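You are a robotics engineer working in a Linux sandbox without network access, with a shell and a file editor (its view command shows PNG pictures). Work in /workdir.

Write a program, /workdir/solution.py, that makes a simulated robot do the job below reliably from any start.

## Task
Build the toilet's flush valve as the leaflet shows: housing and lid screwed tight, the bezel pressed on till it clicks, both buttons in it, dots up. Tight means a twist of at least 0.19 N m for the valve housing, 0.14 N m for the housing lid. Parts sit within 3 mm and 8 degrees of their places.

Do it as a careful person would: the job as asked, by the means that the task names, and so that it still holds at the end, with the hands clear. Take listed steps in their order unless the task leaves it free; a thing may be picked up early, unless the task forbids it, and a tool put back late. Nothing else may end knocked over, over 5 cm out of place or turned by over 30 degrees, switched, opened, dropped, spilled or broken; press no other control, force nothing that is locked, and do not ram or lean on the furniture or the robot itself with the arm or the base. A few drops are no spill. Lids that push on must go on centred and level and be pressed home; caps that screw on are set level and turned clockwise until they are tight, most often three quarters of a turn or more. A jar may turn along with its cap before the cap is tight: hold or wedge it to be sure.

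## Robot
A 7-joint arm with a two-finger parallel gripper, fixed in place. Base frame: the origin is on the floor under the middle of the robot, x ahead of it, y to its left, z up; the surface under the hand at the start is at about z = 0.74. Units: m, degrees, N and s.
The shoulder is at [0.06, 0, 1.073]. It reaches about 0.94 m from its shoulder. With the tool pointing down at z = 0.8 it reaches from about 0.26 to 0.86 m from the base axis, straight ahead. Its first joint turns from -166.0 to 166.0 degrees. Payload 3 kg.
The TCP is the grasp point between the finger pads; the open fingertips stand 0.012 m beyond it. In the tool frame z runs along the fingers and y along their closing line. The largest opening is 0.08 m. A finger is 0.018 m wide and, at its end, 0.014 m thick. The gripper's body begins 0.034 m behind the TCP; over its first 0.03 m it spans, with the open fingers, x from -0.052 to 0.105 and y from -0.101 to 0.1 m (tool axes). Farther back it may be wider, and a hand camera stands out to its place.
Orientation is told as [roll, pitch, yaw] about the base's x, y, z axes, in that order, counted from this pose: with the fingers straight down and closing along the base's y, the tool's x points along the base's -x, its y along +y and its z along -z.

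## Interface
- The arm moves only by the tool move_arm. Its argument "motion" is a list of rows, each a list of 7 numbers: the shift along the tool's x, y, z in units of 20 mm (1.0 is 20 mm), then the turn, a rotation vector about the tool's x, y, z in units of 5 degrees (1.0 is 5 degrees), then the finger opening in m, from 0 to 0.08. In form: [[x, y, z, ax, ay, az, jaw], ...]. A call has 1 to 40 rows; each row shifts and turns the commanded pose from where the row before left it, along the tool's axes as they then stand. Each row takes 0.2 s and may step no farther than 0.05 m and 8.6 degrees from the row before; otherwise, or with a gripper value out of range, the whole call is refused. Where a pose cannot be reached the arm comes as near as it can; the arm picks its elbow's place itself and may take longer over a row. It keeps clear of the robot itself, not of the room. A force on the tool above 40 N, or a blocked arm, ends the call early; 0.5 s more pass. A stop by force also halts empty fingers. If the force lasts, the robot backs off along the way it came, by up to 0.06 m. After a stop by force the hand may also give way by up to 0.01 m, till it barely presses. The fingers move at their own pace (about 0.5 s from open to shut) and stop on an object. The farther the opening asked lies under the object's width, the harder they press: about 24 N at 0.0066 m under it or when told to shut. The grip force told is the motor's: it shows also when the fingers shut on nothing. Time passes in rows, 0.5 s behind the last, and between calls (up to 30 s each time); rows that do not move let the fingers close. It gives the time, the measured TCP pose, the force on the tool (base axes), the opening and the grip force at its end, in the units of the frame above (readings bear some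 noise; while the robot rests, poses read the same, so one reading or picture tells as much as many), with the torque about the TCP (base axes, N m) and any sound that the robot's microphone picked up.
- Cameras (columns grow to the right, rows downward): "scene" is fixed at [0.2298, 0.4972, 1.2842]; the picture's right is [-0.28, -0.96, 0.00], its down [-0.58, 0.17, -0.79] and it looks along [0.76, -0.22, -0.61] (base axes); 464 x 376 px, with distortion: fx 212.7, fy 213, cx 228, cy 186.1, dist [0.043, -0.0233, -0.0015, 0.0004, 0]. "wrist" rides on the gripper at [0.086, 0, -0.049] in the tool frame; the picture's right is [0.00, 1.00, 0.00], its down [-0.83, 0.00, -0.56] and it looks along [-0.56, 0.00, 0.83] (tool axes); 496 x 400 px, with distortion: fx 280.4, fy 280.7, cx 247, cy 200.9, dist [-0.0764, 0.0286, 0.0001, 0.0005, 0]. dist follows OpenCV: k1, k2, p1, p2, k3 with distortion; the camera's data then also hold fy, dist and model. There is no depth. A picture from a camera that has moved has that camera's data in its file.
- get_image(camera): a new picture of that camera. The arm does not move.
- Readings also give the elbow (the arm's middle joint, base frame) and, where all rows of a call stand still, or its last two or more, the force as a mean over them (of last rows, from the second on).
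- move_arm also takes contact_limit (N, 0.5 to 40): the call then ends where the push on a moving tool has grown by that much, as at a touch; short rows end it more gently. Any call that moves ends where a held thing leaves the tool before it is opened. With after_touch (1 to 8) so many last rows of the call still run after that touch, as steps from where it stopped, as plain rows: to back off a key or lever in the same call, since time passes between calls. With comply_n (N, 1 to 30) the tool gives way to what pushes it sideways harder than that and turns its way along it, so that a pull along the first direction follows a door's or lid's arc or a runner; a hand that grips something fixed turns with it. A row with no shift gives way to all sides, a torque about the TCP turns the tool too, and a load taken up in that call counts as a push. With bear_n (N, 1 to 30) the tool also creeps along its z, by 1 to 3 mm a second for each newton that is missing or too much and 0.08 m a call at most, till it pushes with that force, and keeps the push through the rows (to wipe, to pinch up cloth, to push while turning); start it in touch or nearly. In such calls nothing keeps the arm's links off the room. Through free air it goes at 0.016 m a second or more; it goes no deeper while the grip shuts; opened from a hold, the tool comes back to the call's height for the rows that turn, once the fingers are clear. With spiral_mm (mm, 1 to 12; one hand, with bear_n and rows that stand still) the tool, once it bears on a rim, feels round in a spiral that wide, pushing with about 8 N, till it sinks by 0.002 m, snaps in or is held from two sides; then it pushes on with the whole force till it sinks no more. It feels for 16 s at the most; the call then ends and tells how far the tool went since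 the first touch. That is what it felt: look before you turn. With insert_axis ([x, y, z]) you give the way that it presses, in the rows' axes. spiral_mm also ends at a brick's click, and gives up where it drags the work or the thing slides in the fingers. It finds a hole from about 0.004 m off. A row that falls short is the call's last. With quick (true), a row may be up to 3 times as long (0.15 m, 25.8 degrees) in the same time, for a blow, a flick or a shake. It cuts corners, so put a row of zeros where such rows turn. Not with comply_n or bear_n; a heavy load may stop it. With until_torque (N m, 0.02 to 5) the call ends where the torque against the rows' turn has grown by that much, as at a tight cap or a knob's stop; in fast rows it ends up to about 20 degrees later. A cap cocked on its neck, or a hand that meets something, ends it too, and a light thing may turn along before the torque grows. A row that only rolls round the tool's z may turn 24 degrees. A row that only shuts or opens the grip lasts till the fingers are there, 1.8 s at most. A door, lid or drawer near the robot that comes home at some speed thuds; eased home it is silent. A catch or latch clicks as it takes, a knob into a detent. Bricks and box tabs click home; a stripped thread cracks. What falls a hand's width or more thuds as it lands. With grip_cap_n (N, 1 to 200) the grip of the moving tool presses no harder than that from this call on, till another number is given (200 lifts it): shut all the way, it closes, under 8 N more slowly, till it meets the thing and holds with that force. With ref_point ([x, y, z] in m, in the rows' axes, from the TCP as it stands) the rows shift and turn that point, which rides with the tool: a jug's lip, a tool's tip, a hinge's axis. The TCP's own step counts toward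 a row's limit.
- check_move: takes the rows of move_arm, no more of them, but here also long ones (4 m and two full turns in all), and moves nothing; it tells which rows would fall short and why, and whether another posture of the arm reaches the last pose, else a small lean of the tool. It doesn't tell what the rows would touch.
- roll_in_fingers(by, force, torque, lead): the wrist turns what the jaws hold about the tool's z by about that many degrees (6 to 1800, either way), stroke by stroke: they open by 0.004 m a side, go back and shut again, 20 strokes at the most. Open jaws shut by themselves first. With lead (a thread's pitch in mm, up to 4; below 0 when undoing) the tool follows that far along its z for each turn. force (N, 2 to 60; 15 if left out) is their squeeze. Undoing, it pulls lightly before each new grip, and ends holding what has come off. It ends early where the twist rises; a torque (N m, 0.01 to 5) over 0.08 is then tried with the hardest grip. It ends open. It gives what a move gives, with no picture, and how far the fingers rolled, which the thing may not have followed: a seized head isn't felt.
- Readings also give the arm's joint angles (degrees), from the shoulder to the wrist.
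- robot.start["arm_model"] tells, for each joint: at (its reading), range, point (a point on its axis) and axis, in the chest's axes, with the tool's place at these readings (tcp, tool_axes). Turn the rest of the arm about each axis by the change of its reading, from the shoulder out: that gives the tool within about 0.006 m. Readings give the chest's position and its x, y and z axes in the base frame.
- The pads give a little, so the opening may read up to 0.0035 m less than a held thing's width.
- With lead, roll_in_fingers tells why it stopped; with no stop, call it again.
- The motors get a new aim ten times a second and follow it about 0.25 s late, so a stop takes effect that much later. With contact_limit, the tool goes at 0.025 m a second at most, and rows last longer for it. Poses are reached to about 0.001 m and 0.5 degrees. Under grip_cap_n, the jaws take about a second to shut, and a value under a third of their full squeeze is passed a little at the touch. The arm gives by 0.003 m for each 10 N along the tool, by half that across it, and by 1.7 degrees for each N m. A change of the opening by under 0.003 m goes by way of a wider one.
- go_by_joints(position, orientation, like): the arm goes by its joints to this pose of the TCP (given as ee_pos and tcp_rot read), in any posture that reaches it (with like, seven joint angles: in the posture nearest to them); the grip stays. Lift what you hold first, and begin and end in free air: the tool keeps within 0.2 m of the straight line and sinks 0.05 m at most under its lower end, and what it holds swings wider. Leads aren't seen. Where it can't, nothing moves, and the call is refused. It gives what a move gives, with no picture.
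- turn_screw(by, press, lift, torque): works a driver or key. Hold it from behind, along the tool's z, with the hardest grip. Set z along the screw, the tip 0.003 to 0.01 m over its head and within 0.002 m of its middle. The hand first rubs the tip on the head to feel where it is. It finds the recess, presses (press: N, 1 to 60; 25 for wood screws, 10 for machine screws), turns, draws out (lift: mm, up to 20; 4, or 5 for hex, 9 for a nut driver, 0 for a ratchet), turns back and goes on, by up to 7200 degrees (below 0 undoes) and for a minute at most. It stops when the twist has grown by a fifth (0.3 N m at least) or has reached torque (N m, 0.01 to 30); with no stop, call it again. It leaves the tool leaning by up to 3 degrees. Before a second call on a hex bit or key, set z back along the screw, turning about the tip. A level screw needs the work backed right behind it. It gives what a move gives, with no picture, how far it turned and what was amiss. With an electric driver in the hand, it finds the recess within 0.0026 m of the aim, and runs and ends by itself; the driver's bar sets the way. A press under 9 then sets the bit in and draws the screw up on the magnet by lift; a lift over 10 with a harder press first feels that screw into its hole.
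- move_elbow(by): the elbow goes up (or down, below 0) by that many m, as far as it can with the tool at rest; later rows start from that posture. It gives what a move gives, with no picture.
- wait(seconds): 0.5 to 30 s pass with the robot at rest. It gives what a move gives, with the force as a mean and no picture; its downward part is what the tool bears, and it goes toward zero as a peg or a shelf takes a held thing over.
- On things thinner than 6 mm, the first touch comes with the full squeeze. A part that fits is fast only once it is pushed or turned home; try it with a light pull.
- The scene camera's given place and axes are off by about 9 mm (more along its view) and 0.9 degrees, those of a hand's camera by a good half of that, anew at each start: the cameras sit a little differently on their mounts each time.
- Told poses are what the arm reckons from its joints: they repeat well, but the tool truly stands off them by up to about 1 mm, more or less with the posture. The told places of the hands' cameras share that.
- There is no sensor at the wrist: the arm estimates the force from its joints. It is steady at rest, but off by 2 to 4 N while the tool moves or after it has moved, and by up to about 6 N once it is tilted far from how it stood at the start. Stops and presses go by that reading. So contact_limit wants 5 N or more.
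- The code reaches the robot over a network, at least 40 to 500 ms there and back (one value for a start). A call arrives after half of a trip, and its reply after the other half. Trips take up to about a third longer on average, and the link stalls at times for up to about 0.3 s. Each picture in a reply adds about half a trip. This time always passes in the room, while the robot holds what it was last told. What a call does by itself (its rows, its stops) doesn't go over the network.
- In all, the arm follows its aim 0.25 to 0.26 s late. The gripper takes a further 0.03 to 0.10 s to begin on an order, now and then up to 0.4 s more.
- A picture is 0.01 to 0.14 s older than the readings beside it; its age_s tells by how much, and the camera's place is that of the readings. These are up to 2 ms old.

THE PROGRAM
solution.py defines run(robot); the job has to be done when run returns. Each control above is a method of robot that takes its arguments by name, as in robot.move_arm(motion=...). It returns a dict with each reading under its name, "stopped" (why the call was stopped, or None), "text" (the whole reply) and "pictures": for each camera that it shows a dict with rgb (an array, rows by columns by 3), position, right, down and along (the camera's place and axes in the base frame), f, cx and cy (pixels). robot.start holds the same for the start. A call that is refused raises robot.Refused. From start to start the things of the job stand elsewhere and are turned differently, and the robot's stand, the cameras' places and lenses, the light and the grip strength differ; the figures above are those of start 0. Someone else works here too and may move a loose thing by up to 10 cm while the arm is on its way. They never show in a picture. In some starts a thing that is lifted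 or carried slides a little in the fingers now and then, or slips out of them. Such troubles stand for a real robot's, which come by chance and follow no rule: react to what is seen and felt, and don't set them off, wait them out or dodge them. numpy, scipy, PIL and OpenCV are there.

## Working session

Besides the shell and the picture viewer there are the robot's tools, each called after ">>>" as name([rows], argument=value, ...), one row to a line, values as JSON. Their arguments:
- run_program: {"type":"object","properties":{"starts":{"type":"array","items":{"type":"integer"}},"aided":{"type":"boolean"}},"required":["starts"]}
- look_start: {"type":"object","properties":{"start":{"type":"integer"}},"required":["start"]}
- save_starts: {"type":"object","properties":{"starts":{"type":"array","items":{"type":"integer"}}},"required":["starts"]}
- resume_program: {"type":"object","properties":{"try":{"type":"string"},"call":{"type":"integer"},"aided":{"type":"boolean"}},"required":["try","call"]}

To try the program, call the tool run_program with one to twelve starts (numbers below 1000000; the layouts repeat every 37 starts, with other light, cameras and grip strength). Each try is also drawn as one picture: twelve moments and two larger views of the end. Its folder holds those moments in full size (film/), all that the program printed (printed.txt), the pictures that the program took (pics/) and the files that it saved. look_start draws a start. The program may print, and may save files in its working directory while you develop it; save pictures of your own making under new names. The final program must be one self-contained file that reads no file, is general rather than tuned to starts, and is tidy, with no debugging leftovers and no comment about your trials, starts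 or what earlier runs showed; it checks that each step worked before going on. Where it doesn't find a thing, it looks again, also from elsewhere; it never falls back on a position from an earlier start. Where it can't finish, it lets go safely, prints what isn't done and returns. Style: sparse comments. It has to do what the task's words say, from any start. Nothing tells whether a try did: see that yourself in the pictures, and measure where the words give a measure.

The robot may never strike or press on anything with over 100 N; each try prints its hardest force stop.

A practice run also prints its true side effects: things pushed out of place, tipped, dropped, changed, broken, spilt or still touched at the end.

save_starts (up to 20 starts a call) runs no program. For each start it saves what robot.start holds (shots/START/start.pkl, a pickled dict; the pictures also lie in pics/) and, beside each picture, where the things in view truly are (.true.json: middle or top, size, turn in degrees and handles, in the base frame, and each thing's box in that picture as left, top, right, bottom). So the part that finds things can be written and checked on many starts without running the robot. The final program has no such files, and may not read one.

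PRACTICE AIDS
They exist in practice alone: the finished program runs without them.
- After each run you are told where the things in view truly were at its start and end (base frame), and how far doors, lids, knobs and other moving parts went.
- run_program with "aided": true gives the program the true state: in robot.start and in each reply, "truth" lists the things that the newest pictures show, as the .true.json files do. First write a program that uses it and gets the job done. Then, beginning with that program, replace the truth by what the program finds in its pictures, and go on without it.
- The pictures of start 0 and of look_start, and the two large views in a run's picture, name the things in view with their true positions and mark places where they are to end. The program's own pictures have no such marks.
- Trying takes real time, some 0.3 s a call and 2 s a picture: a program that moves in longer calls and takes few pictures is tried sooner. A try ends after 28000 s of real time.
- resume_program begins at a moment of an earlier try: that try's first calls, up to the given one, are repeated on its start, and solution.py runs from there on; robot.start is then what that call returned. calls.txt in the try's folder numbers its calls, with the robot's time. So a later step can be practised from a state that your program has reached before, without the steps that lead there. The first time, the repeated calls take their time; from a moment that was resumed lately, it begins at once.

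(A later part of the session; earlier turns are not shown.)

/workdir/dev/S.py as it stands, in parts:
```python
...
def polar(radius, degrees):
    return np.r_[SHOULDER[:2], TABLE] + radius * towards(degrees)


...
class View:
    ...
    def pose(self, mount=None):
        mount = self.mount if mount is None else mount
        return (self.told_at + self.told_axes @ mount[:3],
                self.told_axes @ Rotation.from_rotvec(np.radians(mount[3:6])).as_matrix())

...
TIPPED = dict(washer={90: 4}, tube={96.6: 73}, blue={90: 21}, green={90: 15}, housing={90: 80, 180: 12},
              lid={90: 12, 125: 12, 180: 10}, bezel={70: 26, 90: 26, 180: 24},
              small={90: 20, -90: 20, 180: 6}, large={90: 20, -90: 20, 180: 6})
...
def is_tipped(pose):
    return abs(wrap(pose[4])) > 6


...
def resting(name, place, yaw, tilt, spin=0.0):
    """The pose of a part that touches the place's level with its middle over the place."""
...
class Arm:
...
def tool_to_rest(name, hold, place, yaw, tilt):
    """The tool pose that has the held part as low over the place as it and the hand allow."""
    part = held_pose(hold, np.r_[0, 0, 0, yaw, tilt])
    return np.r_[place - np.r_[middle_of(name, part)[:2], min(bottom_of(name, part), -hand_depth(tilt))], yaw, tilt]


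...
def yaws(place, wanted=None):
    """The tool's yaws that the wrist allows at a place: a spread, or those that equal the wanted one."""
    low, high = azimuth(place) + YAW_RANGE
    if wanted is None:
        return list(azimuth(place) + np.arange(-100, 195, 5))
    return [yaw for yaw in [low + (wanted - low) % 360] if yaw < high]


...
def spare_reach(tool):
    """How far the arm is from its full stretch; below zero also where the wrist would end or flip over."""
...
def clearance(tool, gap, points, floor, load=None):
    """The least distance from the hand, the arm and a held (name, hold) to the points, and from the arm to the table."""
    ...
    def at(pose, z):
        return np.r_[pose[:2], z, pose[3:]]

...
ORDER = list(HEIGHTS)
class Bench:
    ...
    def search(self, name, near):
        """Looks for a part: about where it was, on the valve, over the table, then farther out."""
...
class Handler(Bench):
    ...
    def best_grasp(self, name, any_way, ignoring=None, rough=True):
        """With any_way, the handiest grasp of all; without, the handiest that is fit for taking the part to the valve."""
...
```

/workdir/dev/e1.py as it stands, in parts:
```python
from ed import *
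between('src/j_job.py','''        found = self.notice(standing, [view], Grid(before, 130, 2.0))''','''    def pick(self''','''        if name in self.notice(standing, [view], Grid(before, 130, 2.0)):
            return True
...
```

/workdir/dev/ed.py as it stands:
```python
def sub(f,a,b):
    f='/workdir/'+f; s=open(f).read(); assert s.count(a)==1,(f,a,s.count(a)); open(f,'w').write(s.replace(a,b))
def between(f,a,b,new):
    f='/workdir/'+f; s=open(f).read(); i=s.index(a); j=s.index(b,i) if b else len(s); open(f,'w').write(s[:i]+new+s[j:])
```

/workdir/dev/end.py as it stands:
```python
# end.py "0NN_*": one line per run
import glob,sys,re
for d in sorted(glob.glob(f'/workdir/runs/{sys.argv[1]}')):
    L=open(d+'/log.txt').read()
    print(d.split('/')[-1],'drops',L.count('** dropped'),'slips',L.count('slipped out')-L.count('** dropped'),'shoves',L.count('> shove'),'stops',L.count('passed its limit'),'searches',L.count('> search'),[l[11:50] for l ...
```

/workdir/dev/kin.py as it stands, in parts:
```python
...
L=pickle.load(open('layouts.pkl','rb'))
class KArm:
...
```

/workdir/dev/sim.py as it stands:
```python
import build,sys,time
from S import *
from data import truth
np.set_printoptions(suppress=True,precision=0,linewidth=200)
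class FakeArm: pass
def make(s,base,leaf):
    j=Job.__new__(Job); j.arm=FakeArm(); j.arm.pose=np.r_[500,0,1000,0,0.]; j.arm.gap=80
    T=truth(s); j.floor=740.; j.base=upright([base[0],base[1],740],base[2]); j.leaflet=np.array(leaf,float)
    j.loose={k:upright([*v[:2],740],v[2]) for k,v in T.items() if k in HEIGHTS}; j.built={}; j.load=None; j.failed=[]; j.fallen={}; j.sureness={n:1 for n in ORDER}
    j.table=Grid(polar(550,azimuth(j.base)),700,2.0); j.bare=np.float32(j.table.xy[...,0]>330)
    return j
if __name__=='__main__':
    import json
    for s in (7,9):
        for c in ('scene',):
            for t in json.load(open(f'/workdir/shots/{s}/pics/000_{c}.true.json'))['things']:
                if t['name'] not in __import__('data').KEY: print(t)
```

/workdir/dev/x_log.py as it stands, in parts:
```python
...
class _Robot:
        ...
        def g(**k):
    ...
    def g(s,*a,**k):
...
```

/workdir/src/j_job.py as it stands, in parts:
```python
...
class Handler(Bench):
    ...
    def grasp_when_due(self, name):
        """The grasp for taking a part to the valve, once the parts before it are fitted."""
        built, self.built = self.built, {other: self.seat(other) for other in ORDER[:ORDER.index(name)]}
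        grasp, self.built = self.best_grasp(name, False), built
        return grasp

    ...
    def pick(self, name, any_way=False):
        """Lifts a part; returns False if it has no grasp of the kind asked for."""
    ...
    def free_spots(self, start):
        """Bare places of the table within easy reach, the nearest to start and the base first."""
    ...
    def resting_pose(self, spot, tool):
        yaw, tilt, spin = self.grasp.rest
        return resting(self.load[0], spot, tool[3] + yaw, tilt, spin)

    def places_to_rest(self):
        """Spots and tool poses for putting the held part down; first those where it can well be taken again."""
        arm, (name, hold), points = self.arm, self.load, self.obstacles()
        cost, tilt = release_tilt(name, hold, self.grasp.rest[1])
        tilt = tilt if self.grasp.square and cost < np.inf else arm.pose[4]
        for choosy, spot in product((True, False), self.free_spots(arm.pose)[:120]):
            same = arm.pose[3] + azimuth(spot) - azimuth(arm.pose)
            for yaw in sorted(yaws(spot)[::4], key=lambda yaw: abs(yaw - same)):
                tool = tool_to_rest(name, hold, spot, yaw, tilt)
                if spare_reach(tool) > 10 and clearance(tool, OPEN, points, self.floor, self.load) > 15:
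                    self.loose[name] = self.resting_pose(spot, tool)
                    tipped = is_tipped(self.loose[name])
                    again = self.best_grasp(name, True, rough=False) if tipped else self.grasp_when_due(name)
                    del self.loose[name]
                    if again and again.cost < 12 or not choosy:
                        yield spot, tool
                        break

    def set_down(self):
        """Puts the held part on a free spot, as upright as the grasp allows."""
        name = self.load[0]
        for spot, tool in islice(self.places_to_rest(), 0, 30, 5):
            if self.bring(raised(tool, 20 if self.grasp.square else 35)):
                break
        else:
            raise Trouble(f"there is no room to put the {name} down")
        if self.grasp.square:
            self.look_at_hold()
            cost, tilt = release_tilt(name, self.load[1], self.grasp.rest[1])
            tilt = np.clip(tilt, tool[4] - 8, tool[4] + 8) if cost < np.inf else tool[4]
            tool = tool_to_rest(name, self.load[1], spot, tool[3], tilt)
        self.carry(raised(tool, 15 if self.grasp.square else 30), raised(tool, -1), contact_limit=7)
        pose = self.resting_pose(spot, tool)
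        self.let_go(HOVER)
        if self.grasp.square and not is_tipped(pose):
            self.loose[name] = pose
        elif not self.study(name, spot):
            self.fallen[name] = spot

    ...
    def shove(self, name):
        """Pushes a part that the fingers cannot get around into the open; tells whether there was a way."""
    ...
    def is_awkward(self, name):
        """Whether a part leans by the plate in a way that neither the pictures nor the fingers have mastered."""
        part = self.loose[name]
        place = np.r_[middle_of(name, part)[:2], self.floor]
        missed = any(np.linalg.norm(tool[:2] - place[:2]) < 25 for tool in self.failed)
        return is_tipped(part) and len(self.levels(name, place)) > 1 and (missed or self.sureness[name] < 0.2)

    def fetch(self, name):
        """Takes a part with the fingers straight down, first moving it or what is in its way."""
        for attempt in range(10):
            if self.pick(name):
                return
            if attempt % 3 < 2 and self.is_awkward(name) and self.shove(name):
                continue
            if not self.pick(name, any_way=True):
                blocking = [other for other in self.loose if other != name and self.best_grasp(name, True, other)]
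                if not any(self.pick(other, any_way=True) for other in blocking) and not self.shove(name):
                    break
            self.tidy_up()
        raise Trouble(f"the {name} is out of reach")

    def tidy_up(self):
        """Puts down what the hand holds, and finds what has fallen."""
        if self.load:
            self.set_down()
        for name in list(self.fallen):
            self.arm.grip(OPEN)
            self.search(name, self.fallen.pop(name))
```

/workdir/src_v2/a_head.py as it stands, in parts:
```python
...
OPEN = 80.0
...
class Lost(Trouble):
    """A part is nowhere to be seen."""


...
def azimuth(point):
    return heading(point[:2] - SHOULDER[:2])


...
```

>>> run_program(starts=[63,64,65,67,68,69,70,71])

```text
start 63: the program ran to its end; ended at 1328 s after 764 calls; force stops 0; side effects: none; picture: runs/035_start63/film.png
truly, at the start (base frame, m): seal washer middle [0.577, 0.449, 0.744], turned 51.0 degrees; overflow tube middle [0.597, -0.282, 0.784], turned 25.0 degrees; blue float middle [0.729, 0.199, 0.755], turned -170.0 degrees; green float middle [0.671, -0.095, 0.75], turned -113.0 degrees; large flush button middle [0.802, -0.194, 0.753], turned -60.0 degrees; small flush button middle [0.585, 0.277, 0.753], turned -158.0 degrees; valve housing middle [0.814, 0.441, 0.786], turned 81.0 degrees; housing lid middle [0.566, -0.04, 0.757], turned 63.0 degrees; button bezel middle [0.454, 0.192, 0.757], turned -149.0 degrees
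truly, at the end (base frame, m): seal washer middle [0.6, 0.1, 0.774], turned 52.0 degrees; blue float middle [0.6, 0.1, 0.798], turned -170.0 degrees; green float middle [0.599, 0.1, 0.823], turned -114.0 degrees; large flush button middle [0.6, 0.091, 0.892], turned -90.0 degrees; small flush button middle [0.6, 0.116, 0.892], turned -90.0 degrees; valve housing middle [0.6, 0.1, 0.806], turned -69.0 degrees; housing lid middle [0.6, 0.1, 0.858], turned 97.0 degrees; button bezel middle [0.6, 0.1, 0.878], turned -90.0 degrees
#287 the lid slipped out
#442 the bezel slipped out
#530 the small slipped out
#651 the large slipped out
The valve is built.

start 64: the program ran to its end; ended at 1218 s after 633 calls; force stops 0; side effects: none; picture: runs/035_start64/film.png
truly, at the start (base frame, m): seal washer middle [0.534, 0.316, 0.744], turned -58.0 degrees; overflow tube middle [0.448, -0.154, 0.784], turned -112.0 degrees; blue float middle [0.713, 0.058, 0.755], turned -71.0 degrees; green float middle [0.571, -0.222, 0.75], turned -79.0 degrees; large flush button middle [0.719, -0.017, 0.753], turned 142.0 degrees; small flush button middle [0.372, 0.117, 0.753], turned 166.0 degrees; valve housing middle [0.489, 0.4, 0.786], turned -156.0 degrees; housing lid middle [0.701, -0.216, 0.757], turned -152.0 degrees; button bezel middle [0.754, 0.281, 0.757], turned 131.0 degrees
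truly, at the end (base frame, m): seal washer middle [0.6, 0.001, 0.774], turned -57.0 degrees; blue float middle [0.6, 0.0, 0.798], turned 2.0 degrees; green float middle [0.6, 0.0, 0.823], turned -80.0 degrees; large flush button middle [0.599, -0.01, 0.892], turned -91.0 degrees; small flush button middle [0.6, 0.015, 0.892], turned -91.0 degrees; valve housing middle [0.6, 0.0, 0.806], turned 26.0 degrees; housing lid middle [0.6, 0.0, 0.857], turned -153.0 degrees; button bezel middle [0.6, 0.0, 0.878], turned -90.0 degrees
#175 the blue slipped out
#418 the bezel slipped out
#531 there is no room to fit the bezel
The valve is built.

start 65: the program ran to its end; ended at 594 s after 286 calls; force stops 0; side effects: fv half on the floor; picture: runs/035_start65/film.png
truly, at the start (base frame, m): seal washer middle [0.647, -0.103, 0.744], turned 54.0 degrees; overflow tube middle [0.6, -0.245, 0.784], turned 93.0 degrees; blue float middle [0.722, 0.232, 0.755], turned 63.0 degrees; green float middle [0.397, 0.028, 0.75], turned -93.0 degrees; large flush button middle [0.748, 0.005, 0.753], turned -62.0 degrees; small flush button middle [0.437, 0.363, 0.753], turned 45.0 degrees; valve housing middle [0.466, 0.134, 0.786], turned 84.0 degrees; housing lid middle [0.392, -0.11, 0.757], turned 164.0 degrees; button bezel middle [0.738, 0.098, 0.757], turned 52.0 degrees
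truly, at the end (base frame, m): seal washer middle [0.6, 0.1, 0.774], turned 63.0 degrees; overflow tube middle [0.6, 0.1, 0.822], turned 93.0 degrees; blue float middle [0.6, 0.101, 0.798], turned 65.0 degrees; large flush button middle [0.713, -0.034, 0.753], turned -73.0 degrees; small flush button middle [0.437, 0.363, 0.753], turned 45.0 degrees; valve housing middle [0.466, 0.134, 0.786], turned 84.0 degrees; housing lid middle [0.392, -0.11, 0.757], turned 164.0 degrees; button bezel middle [0.738, 0.098, 0.757], turned 52.0 degrees
#205 the green slipped out
#285 the green is not to be found
Stopped: the green is not to be found. Not fitted: green, housing, lid, bezel, small, large.

start 67: the program ran to its end; ended at 931 s after 556 calls; force stops 0; side effects: none; picture: runs/035_start67/film.png
truly, at the start (base frame, m): seal washer middle [0.655, -0.138, 0.744], turned -67.0 degrees; overflow tube middle [0.737, -0.352, 0.784], turned 178.0 degrees; blue float middle [0.714, -0.056, 0.755], turned 178.0 degrees; green float middle [0.407, -0.369, 0.75], turned -87.0 degrees; large flush button middle [0.347, -0.563, 0.753], turned -175.0 degrees; small flush button middle [0.851, -0.358, 0.753], turned 8.0 degrees; valve housing middle [0.553, -0.243, 0.786], turned 55.0 degrees; housing lid middle [0.637, -0.517, 0.757], turned -71.0 degrees; button bezel middle [0.846, -0.173, 0.757], turned -114.0 degrees
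truly, at the end (base frame, m): seal washer middle [0.601, -0.389, 0.774], turned -89.0 degrees; blue float middle [0.601, -0.389, 0.798], turned 180.0 degrees; green float middle [0.601, -0.388, 0.823], turned 145.0 degrees; large flush button middle [0.595, -0.396, 0.892], turned -136.0 degrees; small flush button middle [0.612, -0.379, 0.892], turned -135.0 degrees; valve housing middle [0.601, -0.389, 0.806], turned -124.0 degrees; housing lid middle [0.601, -0.389, 0.857], turned -71.0 degrees; button bezel middle [0.601, -0.389, 0.878], turned -135.0 degrees
#203 the green slipped out
#442 the small slipped out
The valve is built.

start 68: the program ran to its end; ended at 1242 s after 719 calls; force stops 0; side effects: none; picture: runs/035_start68/film.png
truly, at the start (base frame, m): seal washer middle [0.772, 0.329, 0.744], turned 146.0 degrees; overflow tube middle [0.699, 0.171, 0.784], turned 164.0 degrees; blue float middle [0.561, 0.341, 0.755], turned 47.0 degrees; green float middle [0.642, 0.064, 0.75], turned 18.0 degrees; large flush button middle [0.555, 0.073, 0.753], turned -63.0 degrees; small flush button middle [0.701, 0.285, 0.753], turned 145.0 degrees; valve housing middle [0.455, 0.176, 0.786], turned 13.0 degrees; housing lid middle [0.457, 0.053, 0.757], turned 126.0 degrees; button bezel middle [0.582, 0.467, 0.757], turned -12.0 degrees
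truly, at the end (base frame, m): seal washer middle [0.6, 0.201, 0.774], turned 159.0 degrees; blue float middle [0.6, 0.201, 0.798], turned -67.0 degrees; green float middle [0.6, 0.2, 0.823], turned -173.0 degrees; large flush button middle [0.6, 0.19, 0.892], turned -90.0 degrees; small flush button middle [0.6, 0.215, 0.892], turned -89.0 degrees; valve housing middle [0.6, 0.2, 0.806], turned -166.0 degrees; housing lid middle [0.6, 0.2, 0.857], turned 124.0 degrees; button bezel middle [0.6, 0.2, 0.878], turned -90.0 degrees
#144 the blue slipped out
#218 the green slipped out
#525 the large slipped out
#614 the large slipped out
The valve is built.

start 69: the program ran to its end; ended at 6728 s after 2233 calls; force stops 0; side effects: none; picture: runs/035_start69/film.png
truly, at the start (base frame, m): seal washer middle [0.436, 0.296, 0.744], turned 99.0 degrees; overflow tube middle [0.558, -0.051, 0.784], turned -176.0 degrees; blue float middle [0.558, 0.244, 0.755], turned 166.0 degrees; green float middle [0.432, -0.087, 0.75], turned 57.0 degrees; large flush button middle [0.595, -0.246, 0.753], turned 42.0 degrees; small flush button middle [0.598, 0.511, 0.753], turned -49.0 degrees; valve housing middle [0.714, 0.292, 0.786], turned -101.0 degrees; housing lid middle [0.455, 0.13, 0.757], turned -38.0 degrees; button bezel middle [0.624, 0.356, 0.757], turned -112.0 degrees
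truly, at the end (base frame, m): seal washer middle [0.6, 0.1, 0.774], turned 102.0 degrees; overflow tube middle [0.599, 0.1, 0.822], turned -179.0 degrees; blue float middle [0.599, 0.101, 0.798], turned -152.0 degrees; green float middle [0.599, 0.101, 0.823], turned 54.0 degrees; large flush button middle [0.595, -0.246, 0.753], turned 42.0 degrees; small flush button middle [0.598, 0.511, 0.753], turned -49.0 degrees; valve housing middle [0.6, 0.1, 0.806], turned 92.0 degrees; housing lid middle [0.461, 0.016, 0.762], turned -139.0 degrees; button bezel middle [0.624, 0.356, 0.757], turned -112.0 degrees
#118 the blue slipped out
#254 the housing slipped out
#341 the lid slipped out
#629 the lid is out of reach
#898 the lid is out of reach
#1165 the lid is out of reach
#1431 the lid is out of reach
#1699 the lid is out of reach
#1965 the lid is out of reach
#2232 the lid is out of reach
#2232 the lid is out of reach
Stopped: the lid is out of reach. Not fitted: lid, bezel, small, large.

start 70: the program ran to its end; ended at 1309 s after 659 calls; force stops 0; side effects: none; picture: runs/035_start70/film.png
truly, at the start (base frame, m): seal washer middle [0.503, 0.588, 0.744], turned 178.0 degrees; overflow tube middle [0.688, 0.422, 0.784], turned 12.0 degrees; blue float middle [0.579, 0.374, 0.755], turned -159.0 degrees; green float middle [0.723, 0.094, 0.75], turned -111.0 degrees; large flush button middle [0.48, 0.118, 0.753], turned -53.0 degrees; small flush button middle [0.746, 0.535, 0.753], turned 96.0 degrees; valve housing middle [0.593, 0.463, 0.786], turned -76.0 degrees; housing lid middle [0.485, 0.212, 0.757], turned -174.0 degrees; button bezel middle [0.781, 0.401, 0.757], turned 22.0 degrees
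truly, at the end (base frame, m): seal washer middle [0.65, 0.25, 0.774], turned 179.0 degrees; blue float middle [0.65, 0.25, 0.798], turned -160.0 degrees; green float middle [0.65, 0.251, 0.823], turned -110.0 degrees; large flush button middle [0.65, 0.24, 0.892], turned -91.0 degrees; small flush button middle [0.65, 0.265, 0.892], turned -89.0 degrees; valve housing middle [0.65, 0.25, 0.806], turned 160.0 degrees; housing lid middle [0.65, 0.25, 0.857], turned 175.0 degrees; button bezel middle [0.65, 0.25, 0.878], turned -90.0 degrees
#201 the housing slipped out
#480 the small slipped out
The valve is built.

start 71: the program ran to its end; ended at 955 s after 552 calls; force stops 0; side effects: none; picture: runs/035_start71/film.png
truly, at the start (base frame, m): seal washer middle [0.775, -0.011, 0.744], turned 111.0 degrees; overflow tube middle [0.826, 0.212, 0.784], turned 133.0 degrees; blue float middle [0.562, 0.238, 0.755], turned -106.0 degrees; green float middle [0.814, 0.057, 0.75], turned 22.0 degrees; large flush button middle [0.843, -0.019, 0.753], turned 77.0 degrees; small flush button middle [0.796, 0.368, 0.753], turned 104.0 degrees; valve housing middle [0.552, 0.121, 0.786], turned -37.0 degrees; housing lid middle [0.57, -0.111, 0.757], turned -24.0 degrees; button bezel middle [0.714, 0.321, 0.757], turned 162.0 degrees
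truly, at the end (base frame, m): seal washer middle [0.7, 0.15, 0.774], turned 119.0 degrees; blue float middle [0.699, 0.15, 0.798], turned -108.0 degrees; green float middle [0.7, 0.15, 0.823], turned 21.0 degrees; large flush button middle [0.701, 0.14, 0.892], turned -89.0 degrees; small flush button middle [0.699, 0.166, 0.892], turned -89.0 degrees; valve housing middle [0.7, 0.15, 0.806], turned 142.0 degrees; housing lid middle [0.7, 0.15, 0.857], turned -23.0 degrees; button bezel middle [0.7, 0.15, 0.878], turned -90.0 degrees
#462 the large slipped out
The valve is built.
```

```bash
cd /workdir/dev; python3 end.py "035_*"; grep -c " ok" /tmp/k0.txt /tmp/k1.txt; grep -hv " ok" /tmp/k0.txt /tmp/k1.txt | cut -c1-220; awk '/\*\* dropped lid/,0' ../runs/035_start69/log.txt | grep -v "fit@\|made out\|leads\|noticed\|tidy_up\|> study" | grep -v "^  #.*\(mv[0-9]*  \|200\)" | sed 's/the commanded.*//; s/stopped in row.*asked/CONTACT/' | cut -c1-150 | head -50; grep "end cpu" ../runs/035_*/log.txt
```

```text
035_start63 drops 4 slips 0 shoves 0 stops 0 searches 4 [] 
035_start64 drops 2 slips 0 shoves 0 stops 0 searches 3 ['there is no room to fit the bezel'] 
035_start65 drops 1 slips 0 shoves 0 stops 0 searches 1 ['the green is not to be found'] 
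035_start67 drops 2 slips 0 shoves 0 stops 0 searches 2 [] 
035_start68 drops 3 slips 1 shoves 0 stops 0 searches 4 [] 
035_start69 drops 3 slips 0 shoves 0 stops 0 searches 3 ['the lid is out of reach', 'the lid is out of reach', 'the lid is out of reach'] 
035_start70 drops 2 slips 0 shoves 0 stops 0 searches 2 [] 
035_start71 drops 1 slips 0 shoves 1 stops 0 searches 2 [] 
/tmp/k0.txt:37
/tmp/k1.txt:73
15 3 FAIL the washer is out of reach [701. 602. 740.   0.   0.  59.] base[425. 566.] leaf[508. 776.  43.] room99 105s
** dropped lid 0 [526.1   71.32 902.73  50.6    0.1 ] from valve 79.0 foot 149
!! trouble the lid slipped out
> search lid 
  #350 t=592 move_elbow {'by': 0.3} [ 544.7   73.6 1033. ] [   0.   22. -172.] F [0. 0. 0.] Tz 0.16 gap 79.6 0.1 out of reach, approached as far as th
    studied lid True (array([435.3,  62.6, 762.8]), array([161., 125.,   0.])) truth []
> put_on lid 
    grasp 0 [623. 357. 771.  62.   0.] True [  0.   0. 186.]
    grasp 0 [600. 508. 769. -51.   0.] True [  0.   0. 360.]
    grasp 0 [ 588. -250.  769.  101.    0.] True [0. 0. 0.]
> pick lid 
> pick lid {'any_way': True}
    grasp 52 [435.  63. 763. 161.   0.] False [  0 125   0]
  #370 t=643 mv2 {'contact_limit': 12} [435.2  61.8 761.9] [  0.   0. 162.] F [-0.  0.  1.] Tz 0.1 gap 72.6 0.1 
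> set_down 
  #376 t=682 mv2 {'contact_limit': 7} [460.   16.9 762.1] [  0.   0. 162.] F [ 1. -2.  0.] Tz 0.04 gap 57.7 42.2 CONTACT; 
    studied lid True (array([460.3,  16.7, 762.8]), array([162., 125.,   0.])) truth []
> pick lid 
> pick lid {'any_way': True}
    grasp 52 [460.  17. 763. 162.   0.] False [  0 125   0]
  #396 t=727 mv2 {'contact_limit': 12} [461.2  15.6 762.9] [  0.   0. 163.] F [-1. -0.  2.] Tz 0.01 gap 72.7 0.0 
> set_down 
  #402 t=765 mv2 {'contact_limit': 7} [461.2  16.3 762.6] [ -0.   0. 162.] F [ 0. -1.  1.] Tz -0.05 gap 57.7 41.8 CONTACT; 
    studied lid True (array([460.1,  17.7, 762.8]), array([161., 125.,   0.])) truth []
> pick lid 
> pick lid {'any_way': True}
    grasp 52 [460.  18. 763. 161.   0.] False [  0 125   0]
  #422 t=815 mv2 {'contact_limit': 12} [460.6  17.7 762.7] [ -0.   0. 162.] F [-1. -1. -0.] Tz 0.03 gap 72.6 0.1 
> set_down 
  #428 t=853 mv2 {'contact_limit': 7} [461.1  17.2 762.5] [  0.   0. 162.] F [ 1.  1. -0.] Tz 0.17 gap 57.7 42.0 CONTACT; 
    studied lid True (array([460.9,  18.2, 762.8]), array([163., 125.,   0.])) truth []
> pick lid 
> pick lid {'any_way': True}
    grasp 52 [461.  18. 763. 163.   0.] False [  0 125   0]
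  #448 t=904 mv2 {'contact_limit': 12} [461.2  17.4 762.8] [  0.   0. 163.] F [1. 1. 2.] Tz 0.01 gap 72.7 0.0 
> set_down 
  #454 t=942 mv2 {'contact_limit': 7} [460.9  17.  762.9] [  0.   0. 163.] F [-1.  1.  1.] Tz 0.09 gap 57.7 42.3 CONTACT; 
  #467 t=963 move_elbow {'by': 0.3} [457.3  78.7 899.7] [  0.  -5. -88.] F [-1.  1.  0.] Tz -0.13 gap 71.7 0.1 out of reach, approached as far as the 
    studied lid True (array([460.7,  17.9, 762.8]), array([163., 125.,   0.])) truth []
> pick lid 
> pick lid {'any_way': True}
    grasp 52 [461.  18. 763. 163.   0.] False [  0 125   0]
  #475 t=993 mv2 {'contact_limit': 12} [461.4  16.6 762.7] [ -0.   0. 163.] F [-1.  0.  1.] Tz -0.14 gap 72.7 0.0 
> set_down 
  #481 t=1031 mv2 {'contact_limit': 7} [461.7  16.3 762.3] [ -0.   0. 162.] F [-1.  1.  0.] Tz -0.04 gap 57.7 41.6 CONTACT; 
    studied lid True (array([460.4,  17.1, 762.8]), array([162., 125.,   0.])) truth []
> pick lid 
> pick lid {'any_way': True}
    grasp 52 [460.  17. 763. 162.   0.] False [  0 125   0]
  #501 t=1080 mv2 {'contact_limit': 12} [459.9  16.4 762. ] [  0.   0. 162.] F [0. 0. 1.] Tz -0.05 gap 72.7 0.0 
> set_down 
../runs/035_start63/log.txt:end cpu 419.993127732
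../runs/035_start64/log.txt:end cpu 237.52771938
../runs/035_start65/log.txt:end cpu 127.133485451
../runs/035_start67/log.txt:end cpu 119.564459611
../runs/035_start68/log.txt:end cpu 361.237032348
../runs/035_start69/log.txt:end cpu 9653.379883221
../runs/035_start70/log.txt:end cpu 228.517185221
../runs/035_start71/log.txt:end cpu 268.795762844
```

```bash
cd /workdir/dev; export OMP_NUM_THREADS=1; cat > r2.py <<'E'
from kin import *
j=make(0,*L[0]); j.arm=KArm(j); j.base[:2]=(600,500); j.leaflet=np.array([900,600,20.]); j.loose={}
for name in ORDER:
  for tilt in TIPPED[name]:
    row=[]
    t=time.time()
    for R in (420,520,650):
        c=[]
        for yaw in range(0,360,45):
            j.loose={name:resting(name,polar(R,-10),yaw-10,tilt)}; g=j.best_grasp(name,True,rough=False); c.append('--' if g is None else f'{g.cost:2.0f}')
        row.append(' '.join(c))
    print(f'{name:8}{tilt:5.0f}',' | '.join(row),f'{(time.time()-t)/24*1000:.0f}ms')
E
timeout 300 python3 r2.py
```

```text
washer     90 11 11 11 12 12 12 11 11 | 11 11 11 12 12 12 11 11 | 12 11 11 12 12 12 11 11 50ms
tube       97  5  5  5 16 -- 16  5  5 |  5  5  5 -- -- 16  5  5 |  5  8  5  5 16  5  5  5 43ms
blue       90  5  5  5 10 10 10  5  5 |  5  5  5 10 10 10  5  5 |  5  8  5  7 10  7  5  5 44ms
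green      90  6  7  7 10 10 10  6  6 |  6  7  7 10 10 10  6  6 |  6  8  7  8 10  8  6  6 44ms
housing    90  4  4  4  9  9  9  4  4 |  4  4  4  9  9  9  4  4 |  4  4  4  4  9  4  4  4 54ms
housing   180  4  4  4  4  4  4  4  4 |  4  4  4  4  4  4  4  4 |  4  4  4  4  4  4  4  4 774ms
lid        90  7  7  7  8  8  8  7  7 |  7  7  7  8  8  8  7  7 |  7  7  7  7  8  7  7  7 46ms
lid       125 13 13 13 -- -- 25 13 13 | 13 13 13 24 -- 24 13 13 | 13 16 13 14 25 14 13 13 43ms
lid       180  4  4  4  4  4  4  4  4 |  4  4  4  4  4  4  4  4 |  4  4  4  4  4  4  4  4 739ms
bezel      70  4  4  4  4  4  4  4  4 |  4  4  4  4  4  4  4  4 |  4  4  4  4  4  4  4  4 52ms
bezel      90  4  4  4  9  9  9  4  4 |  4  4  4  9  9  9  4  4 |  4  8  4  7  9  7  4  4 84ms
bezel     180  4  4  4  4  4  4  4  4 |  4  4  4  4  4  4  4  4 |  4  4  4  4  4  4  4  4 773ms
small      90  7  7  7 23 -- 23  7  7 |  7  7  7 -- -- 18  7  7 |  7 14  7 12 23 12  7  7 52ms
small     -90 -- 23  7  7  7  7  7 23 | -- 18  7  7  7  7  7 -- | 23 12  7  7  7 14  7 12 43ms
small     180 12 12  9  9  9 10 10 12 | 12 12  9  9  9 10 10 12 | 12 10  9  9  9 10 10 10 86ms
large      90  6  6  6 13 13 13  6  6 |  6  6  6 13 13 13  6  6 |  6 10  6  9 13  9  6  6 45ms
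large     -90 13 13  6  6  6  6  6 13 | 13 13  6  6  6  6  6 13 | 13  9  6  6  6 10  6  9 45ms
large     180  6  6  6 11 11 11  6  6 |  6  6  6 11 11 11  6  6 |  6  9  6  8 11  8  6  6 85ms
```

```bash
cd /workdir/dev; python3 - <<'E'
from ed import *
between('src/j_job.py',"        for choosy, spot in product((True, False)","    def set_down(",'''        spots, tried = self.free_spots(arm.pose), 0
        for spot in (spots[k * k // 6 + k] for k in range(40) if k * k // 6 + k < len(spots)):
            same = arm.pose[3] + azimuth(spot) - azimuth(arm.pose)
            for yaw in sorted(yaws(spot)[::4], key=lambda yaw: abs(yaw - same)):
                tool = tool_to_rest(name, hold, spot, yaw, tilt)
                if spare_reach(tool) > 10 and clearance(tool, OPEN, points, self.floor, self.load) > 15:
                    self.loose[name], tried = self.resting_pose(spot, tool), tried + 1
                    tipped = is_tipped(self.loose[name])
                    again = self.best_grasp(name, True, rough=False) if tipped else self.grasp_when_due(name)
                    del self.loose[name]
                    if again and again.cost < 12 + tried / 8 or tried > 160:
                        yield spot, tool
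                        break

''')
sub('src/j_job.py','"""Spots and tool poses for putting the held part down; first those where it can well be taken again."""','"""Spots and tool poses for putting the held part down, if possible where it can well be taken again."""')
sub('src/j_job.py',"islice(self.places_to_rest(), 0, 30, 5)","islice(self.places_to_rest(), 0, 18, 3)")
between('src/j_job.py',"        for attempt in range(10):\n            if self.pick(name):","    def tidy_up(",'''        stuck = False
        for attempt in range(12):
            if self.pick(name):
                return
            if attempt % 3 < 2 and self.is_awkward(name) and self.shove(name):
                continue
            blocking = (other for other in list(self.loose) if other != name and self.best_grasp(name, True, other))
            if self.pick(name, any_way=True) or any(self.pick(other, any_way=True) for other in blocking):
                self.tidy_up()
            elif not self.shove(name):
                if stuck:
                    break
                stuck = True
                self.search(name, self.loose[name])
        raise Lost(f"the {name} is out of reach")

''')
sub('src/a_head.py','"""A part is nowhere to be seen."""','"""A part is nowhere to be seen, or cannot be got at."""')
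E
python3 build.py x_log.py; F='grep -v fit@\|made.out\|leads\|noticed\|tidy_up\|>.study'; awk '/\*\* dropped/,0' ../runs/035_start71/log.txt | $F | grep -v "^  #.*\(mv[0-9]*  \|200\)" | sed 's/the commanded.*//; s/stopped in row.*asked/CONTACT/' | cut -c1-150 | head -22; n=$(grep -n "no room" ../runs/035_start64/log.txt | head -1| cut -d: -f1); sed -n "$((n-16)),$((n))p" ../runs/035_start64/log.txt | cut -c1-170
```

```text
** dropped large 0 [719.54  94.55 957.52 -89.9    0.4 ] from valve 59.0 foot 188
!! trouble the large slipped out
> search large 
  #483 t=776 move_elbow {'by': 0.3} [727.7 166.8 947.5] [ -0.  -0. -82.] F [ 0. -0. -2.] Tz -0.01 gap 80.0 0.1 out of reach, approached as far as the 
    studied large True (array([728. ,  97.8, 766.3]), array([180., 180.,   0.])) truth []
> put_on large 
> pick large 
> shove large 
  #488 t=820 mv2 {'contact_limit': 8} [679.4  96.9 771.5] [ -0. -35.  88.] F [-2.  2. -2.] Tz -0.08 gap 0.0 20.4 
  #489 t=823 mv2 {'contact_limit': 10} [749.1  96.2 771.9] [ -0. -35.  88.] F [-1.  1. -4.] Tz -0.19 gap 0.0 20.2 
    studied large True (array([768.7,  73.4, 754.5]), array([311., 101.,  -0.])) truth []
> pick large 
> pick large {'any_way': True}
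    grasp 13 [774.  67. 760. 131. -25.] True [  0.   0. 180.]
  #509 t=889 mv2 {'contact_limit': 12} [774.   66.7 760. ] [  0. -25. 131.] F [-0.  1. -3.] Tz 0.04 gap 58.1 0.1 
> set_down 
    grasp 0 [737. -23. 771.  99.   0.] True [0. 0. 0.]
  #520 t=906 mv2 {'contact_limit': 7} [735.3 -21.6 764.5] [ -0.  58. -82.] F [-4.  2. -4.] Tz -0.23 gap 42.1 26.6 
> pick large 
    grasp 0 [737. -23. 771.  99.   0.] True [0. 0. 0.]
  #528 t=923 mv2 {'contact_limit': 12} [737.2 -24.6 770.2] [ 0.  0. 94.] F [ 1. -2.  0.] Tz 0.07 gap 58.1 0.0 
  #531 t=925 mv1 {'contact_limit': 12} [737.1 -24.4 770.1] [ 0.  0. 94.] F [ 1. -2.  0.] Tz 0.07 gap 58.1 0.1 
  #517 t=1045 stay {'grip_cap_n': 200} [693.8 137.4 768.8] [-0. 63. 92.] F [ 1. -4. -2.] Tz 0.03 gap 67.1 0.1 
  #518 t=1047 mv4  [693.5 137.7 834.2] [-0. 63. 92.] F [ 2. -2. -2.] Tz -0.4 gap 67.1 0.0 
> pick bezel 
    grasp 0 [694. 140. 772.  42.   0.] True [  0.   0. 230.]
  #519 t=1048 stay {'grip_cap_n': 200} [693.7 137.3 833.8] [-0. 63. 92.] F [-0. -2. -2.] Tz -0.13 gap 70.1 0.0 
  #520 t=1052 mv13  [693.1 140.2 836.2] [-0.  0. 42.] F [-2. -1. -1.] Tz 0.03 gap 70.1 0.1 
    noticed bezel[695.7 140.1 106.9]
  #523 t=1055 mv1  [695.1 139.9 827.3] [ 0.  0. 42.] F [-1. -2. -1.] Tz 0.14 gap 70.1 0.0 
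  #524 t=1058 mv2 {'contact_limit': 12} [695.1 139.7 771.7] [ 0.  0. 42.] F [-0. -2.  0.] Tz 0.05 gap 70.1 0.0 
    fit@close_on #526 ['bezel'] d [ 0.1   0.15  0.    0.   -0.    0.23] q=0.57
  #527 t=1060 mv1 {'contact_limit': 12} [695.2 139.6 771.9] [ 0.  0. 42.] F [-1. -1. -1.] Tz 0.04 gap 70.1 0.1 
  #528 t=1062 stay {'grip_cap_n': 200} [695.1 139.6 771.8] [ 0.  0. 42.] F [ 1. -0. -1.] Tz 0.11 gap 53.2 31.4 
    fit@close_on #530 ['bezel'] d [-0.26  0.2   0.08 -0.    0.   -0.3 ] q=0.57
    fit@close_on #530 ['bezel'] d [-0.26  0.2   0.08 -0.    0.   -0.29] q=0.58
  #531 t=1065 mv2  [695.4 139.6 789.5] [ 0.  0. 42.] F [-1. -3. -1.] Tz -0.03 gap 53.2 32.0 
> insert bezel 
!! trouble there is no room to fit the bezel
```

```bash
cd /workdir; ls; wc -l src/*.py; ls dev
```

```text
dev
pics
runs
shots
solution.py
src
src_v1
src_v2
start0
view
   78 src/a_head.py
  108 src/b_view.py
   63 src/c_calib.py
  197 src/d_shapes.py
   97 src/e_fit.py
  166 src/f_find.py
  105 src/g_arm.py
  156 src/h_plan.py
  266 src/i_bench.py
  369 src/j_job.py
  148 src/k_run.py
 1753 total
S.py
build.py
cal0.py
data.py
dr.py
e1.py
ed.py
end.py
exp_rest.py
f1.py
f2.py
f3.py
f4.py
f5.py
f6.py
f7.py
fits.py
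fk.py
g1.py
g2.py
g3.py
g4.py
g5.py
g6.py
g7.py
g8.py
g9.py
h1.py
j1.py
k1.py
k2.py
k3.py
k4.py
kin.py
lay.py
layouts.pkl
lg.sh
lib0.py
mc.py
mc2.py
mc3.py
mkres.py
mount0.npy
ms.py
q1.py
q2.py
r1.py
r2.py
s1.py
sheet.py
sim.py
surv.py
t1.py
t2.py
t3.py
t4.py
t5.py
t6.py
t7.py
tq.py
tune.py
tune2.py
vis.py
x_drop.py
x_drop2.py
x_env.py
x_exp.py
x_hand.py
x_log.py
x_post.py
x_res.py
x_survey.py
x_tip.py
```

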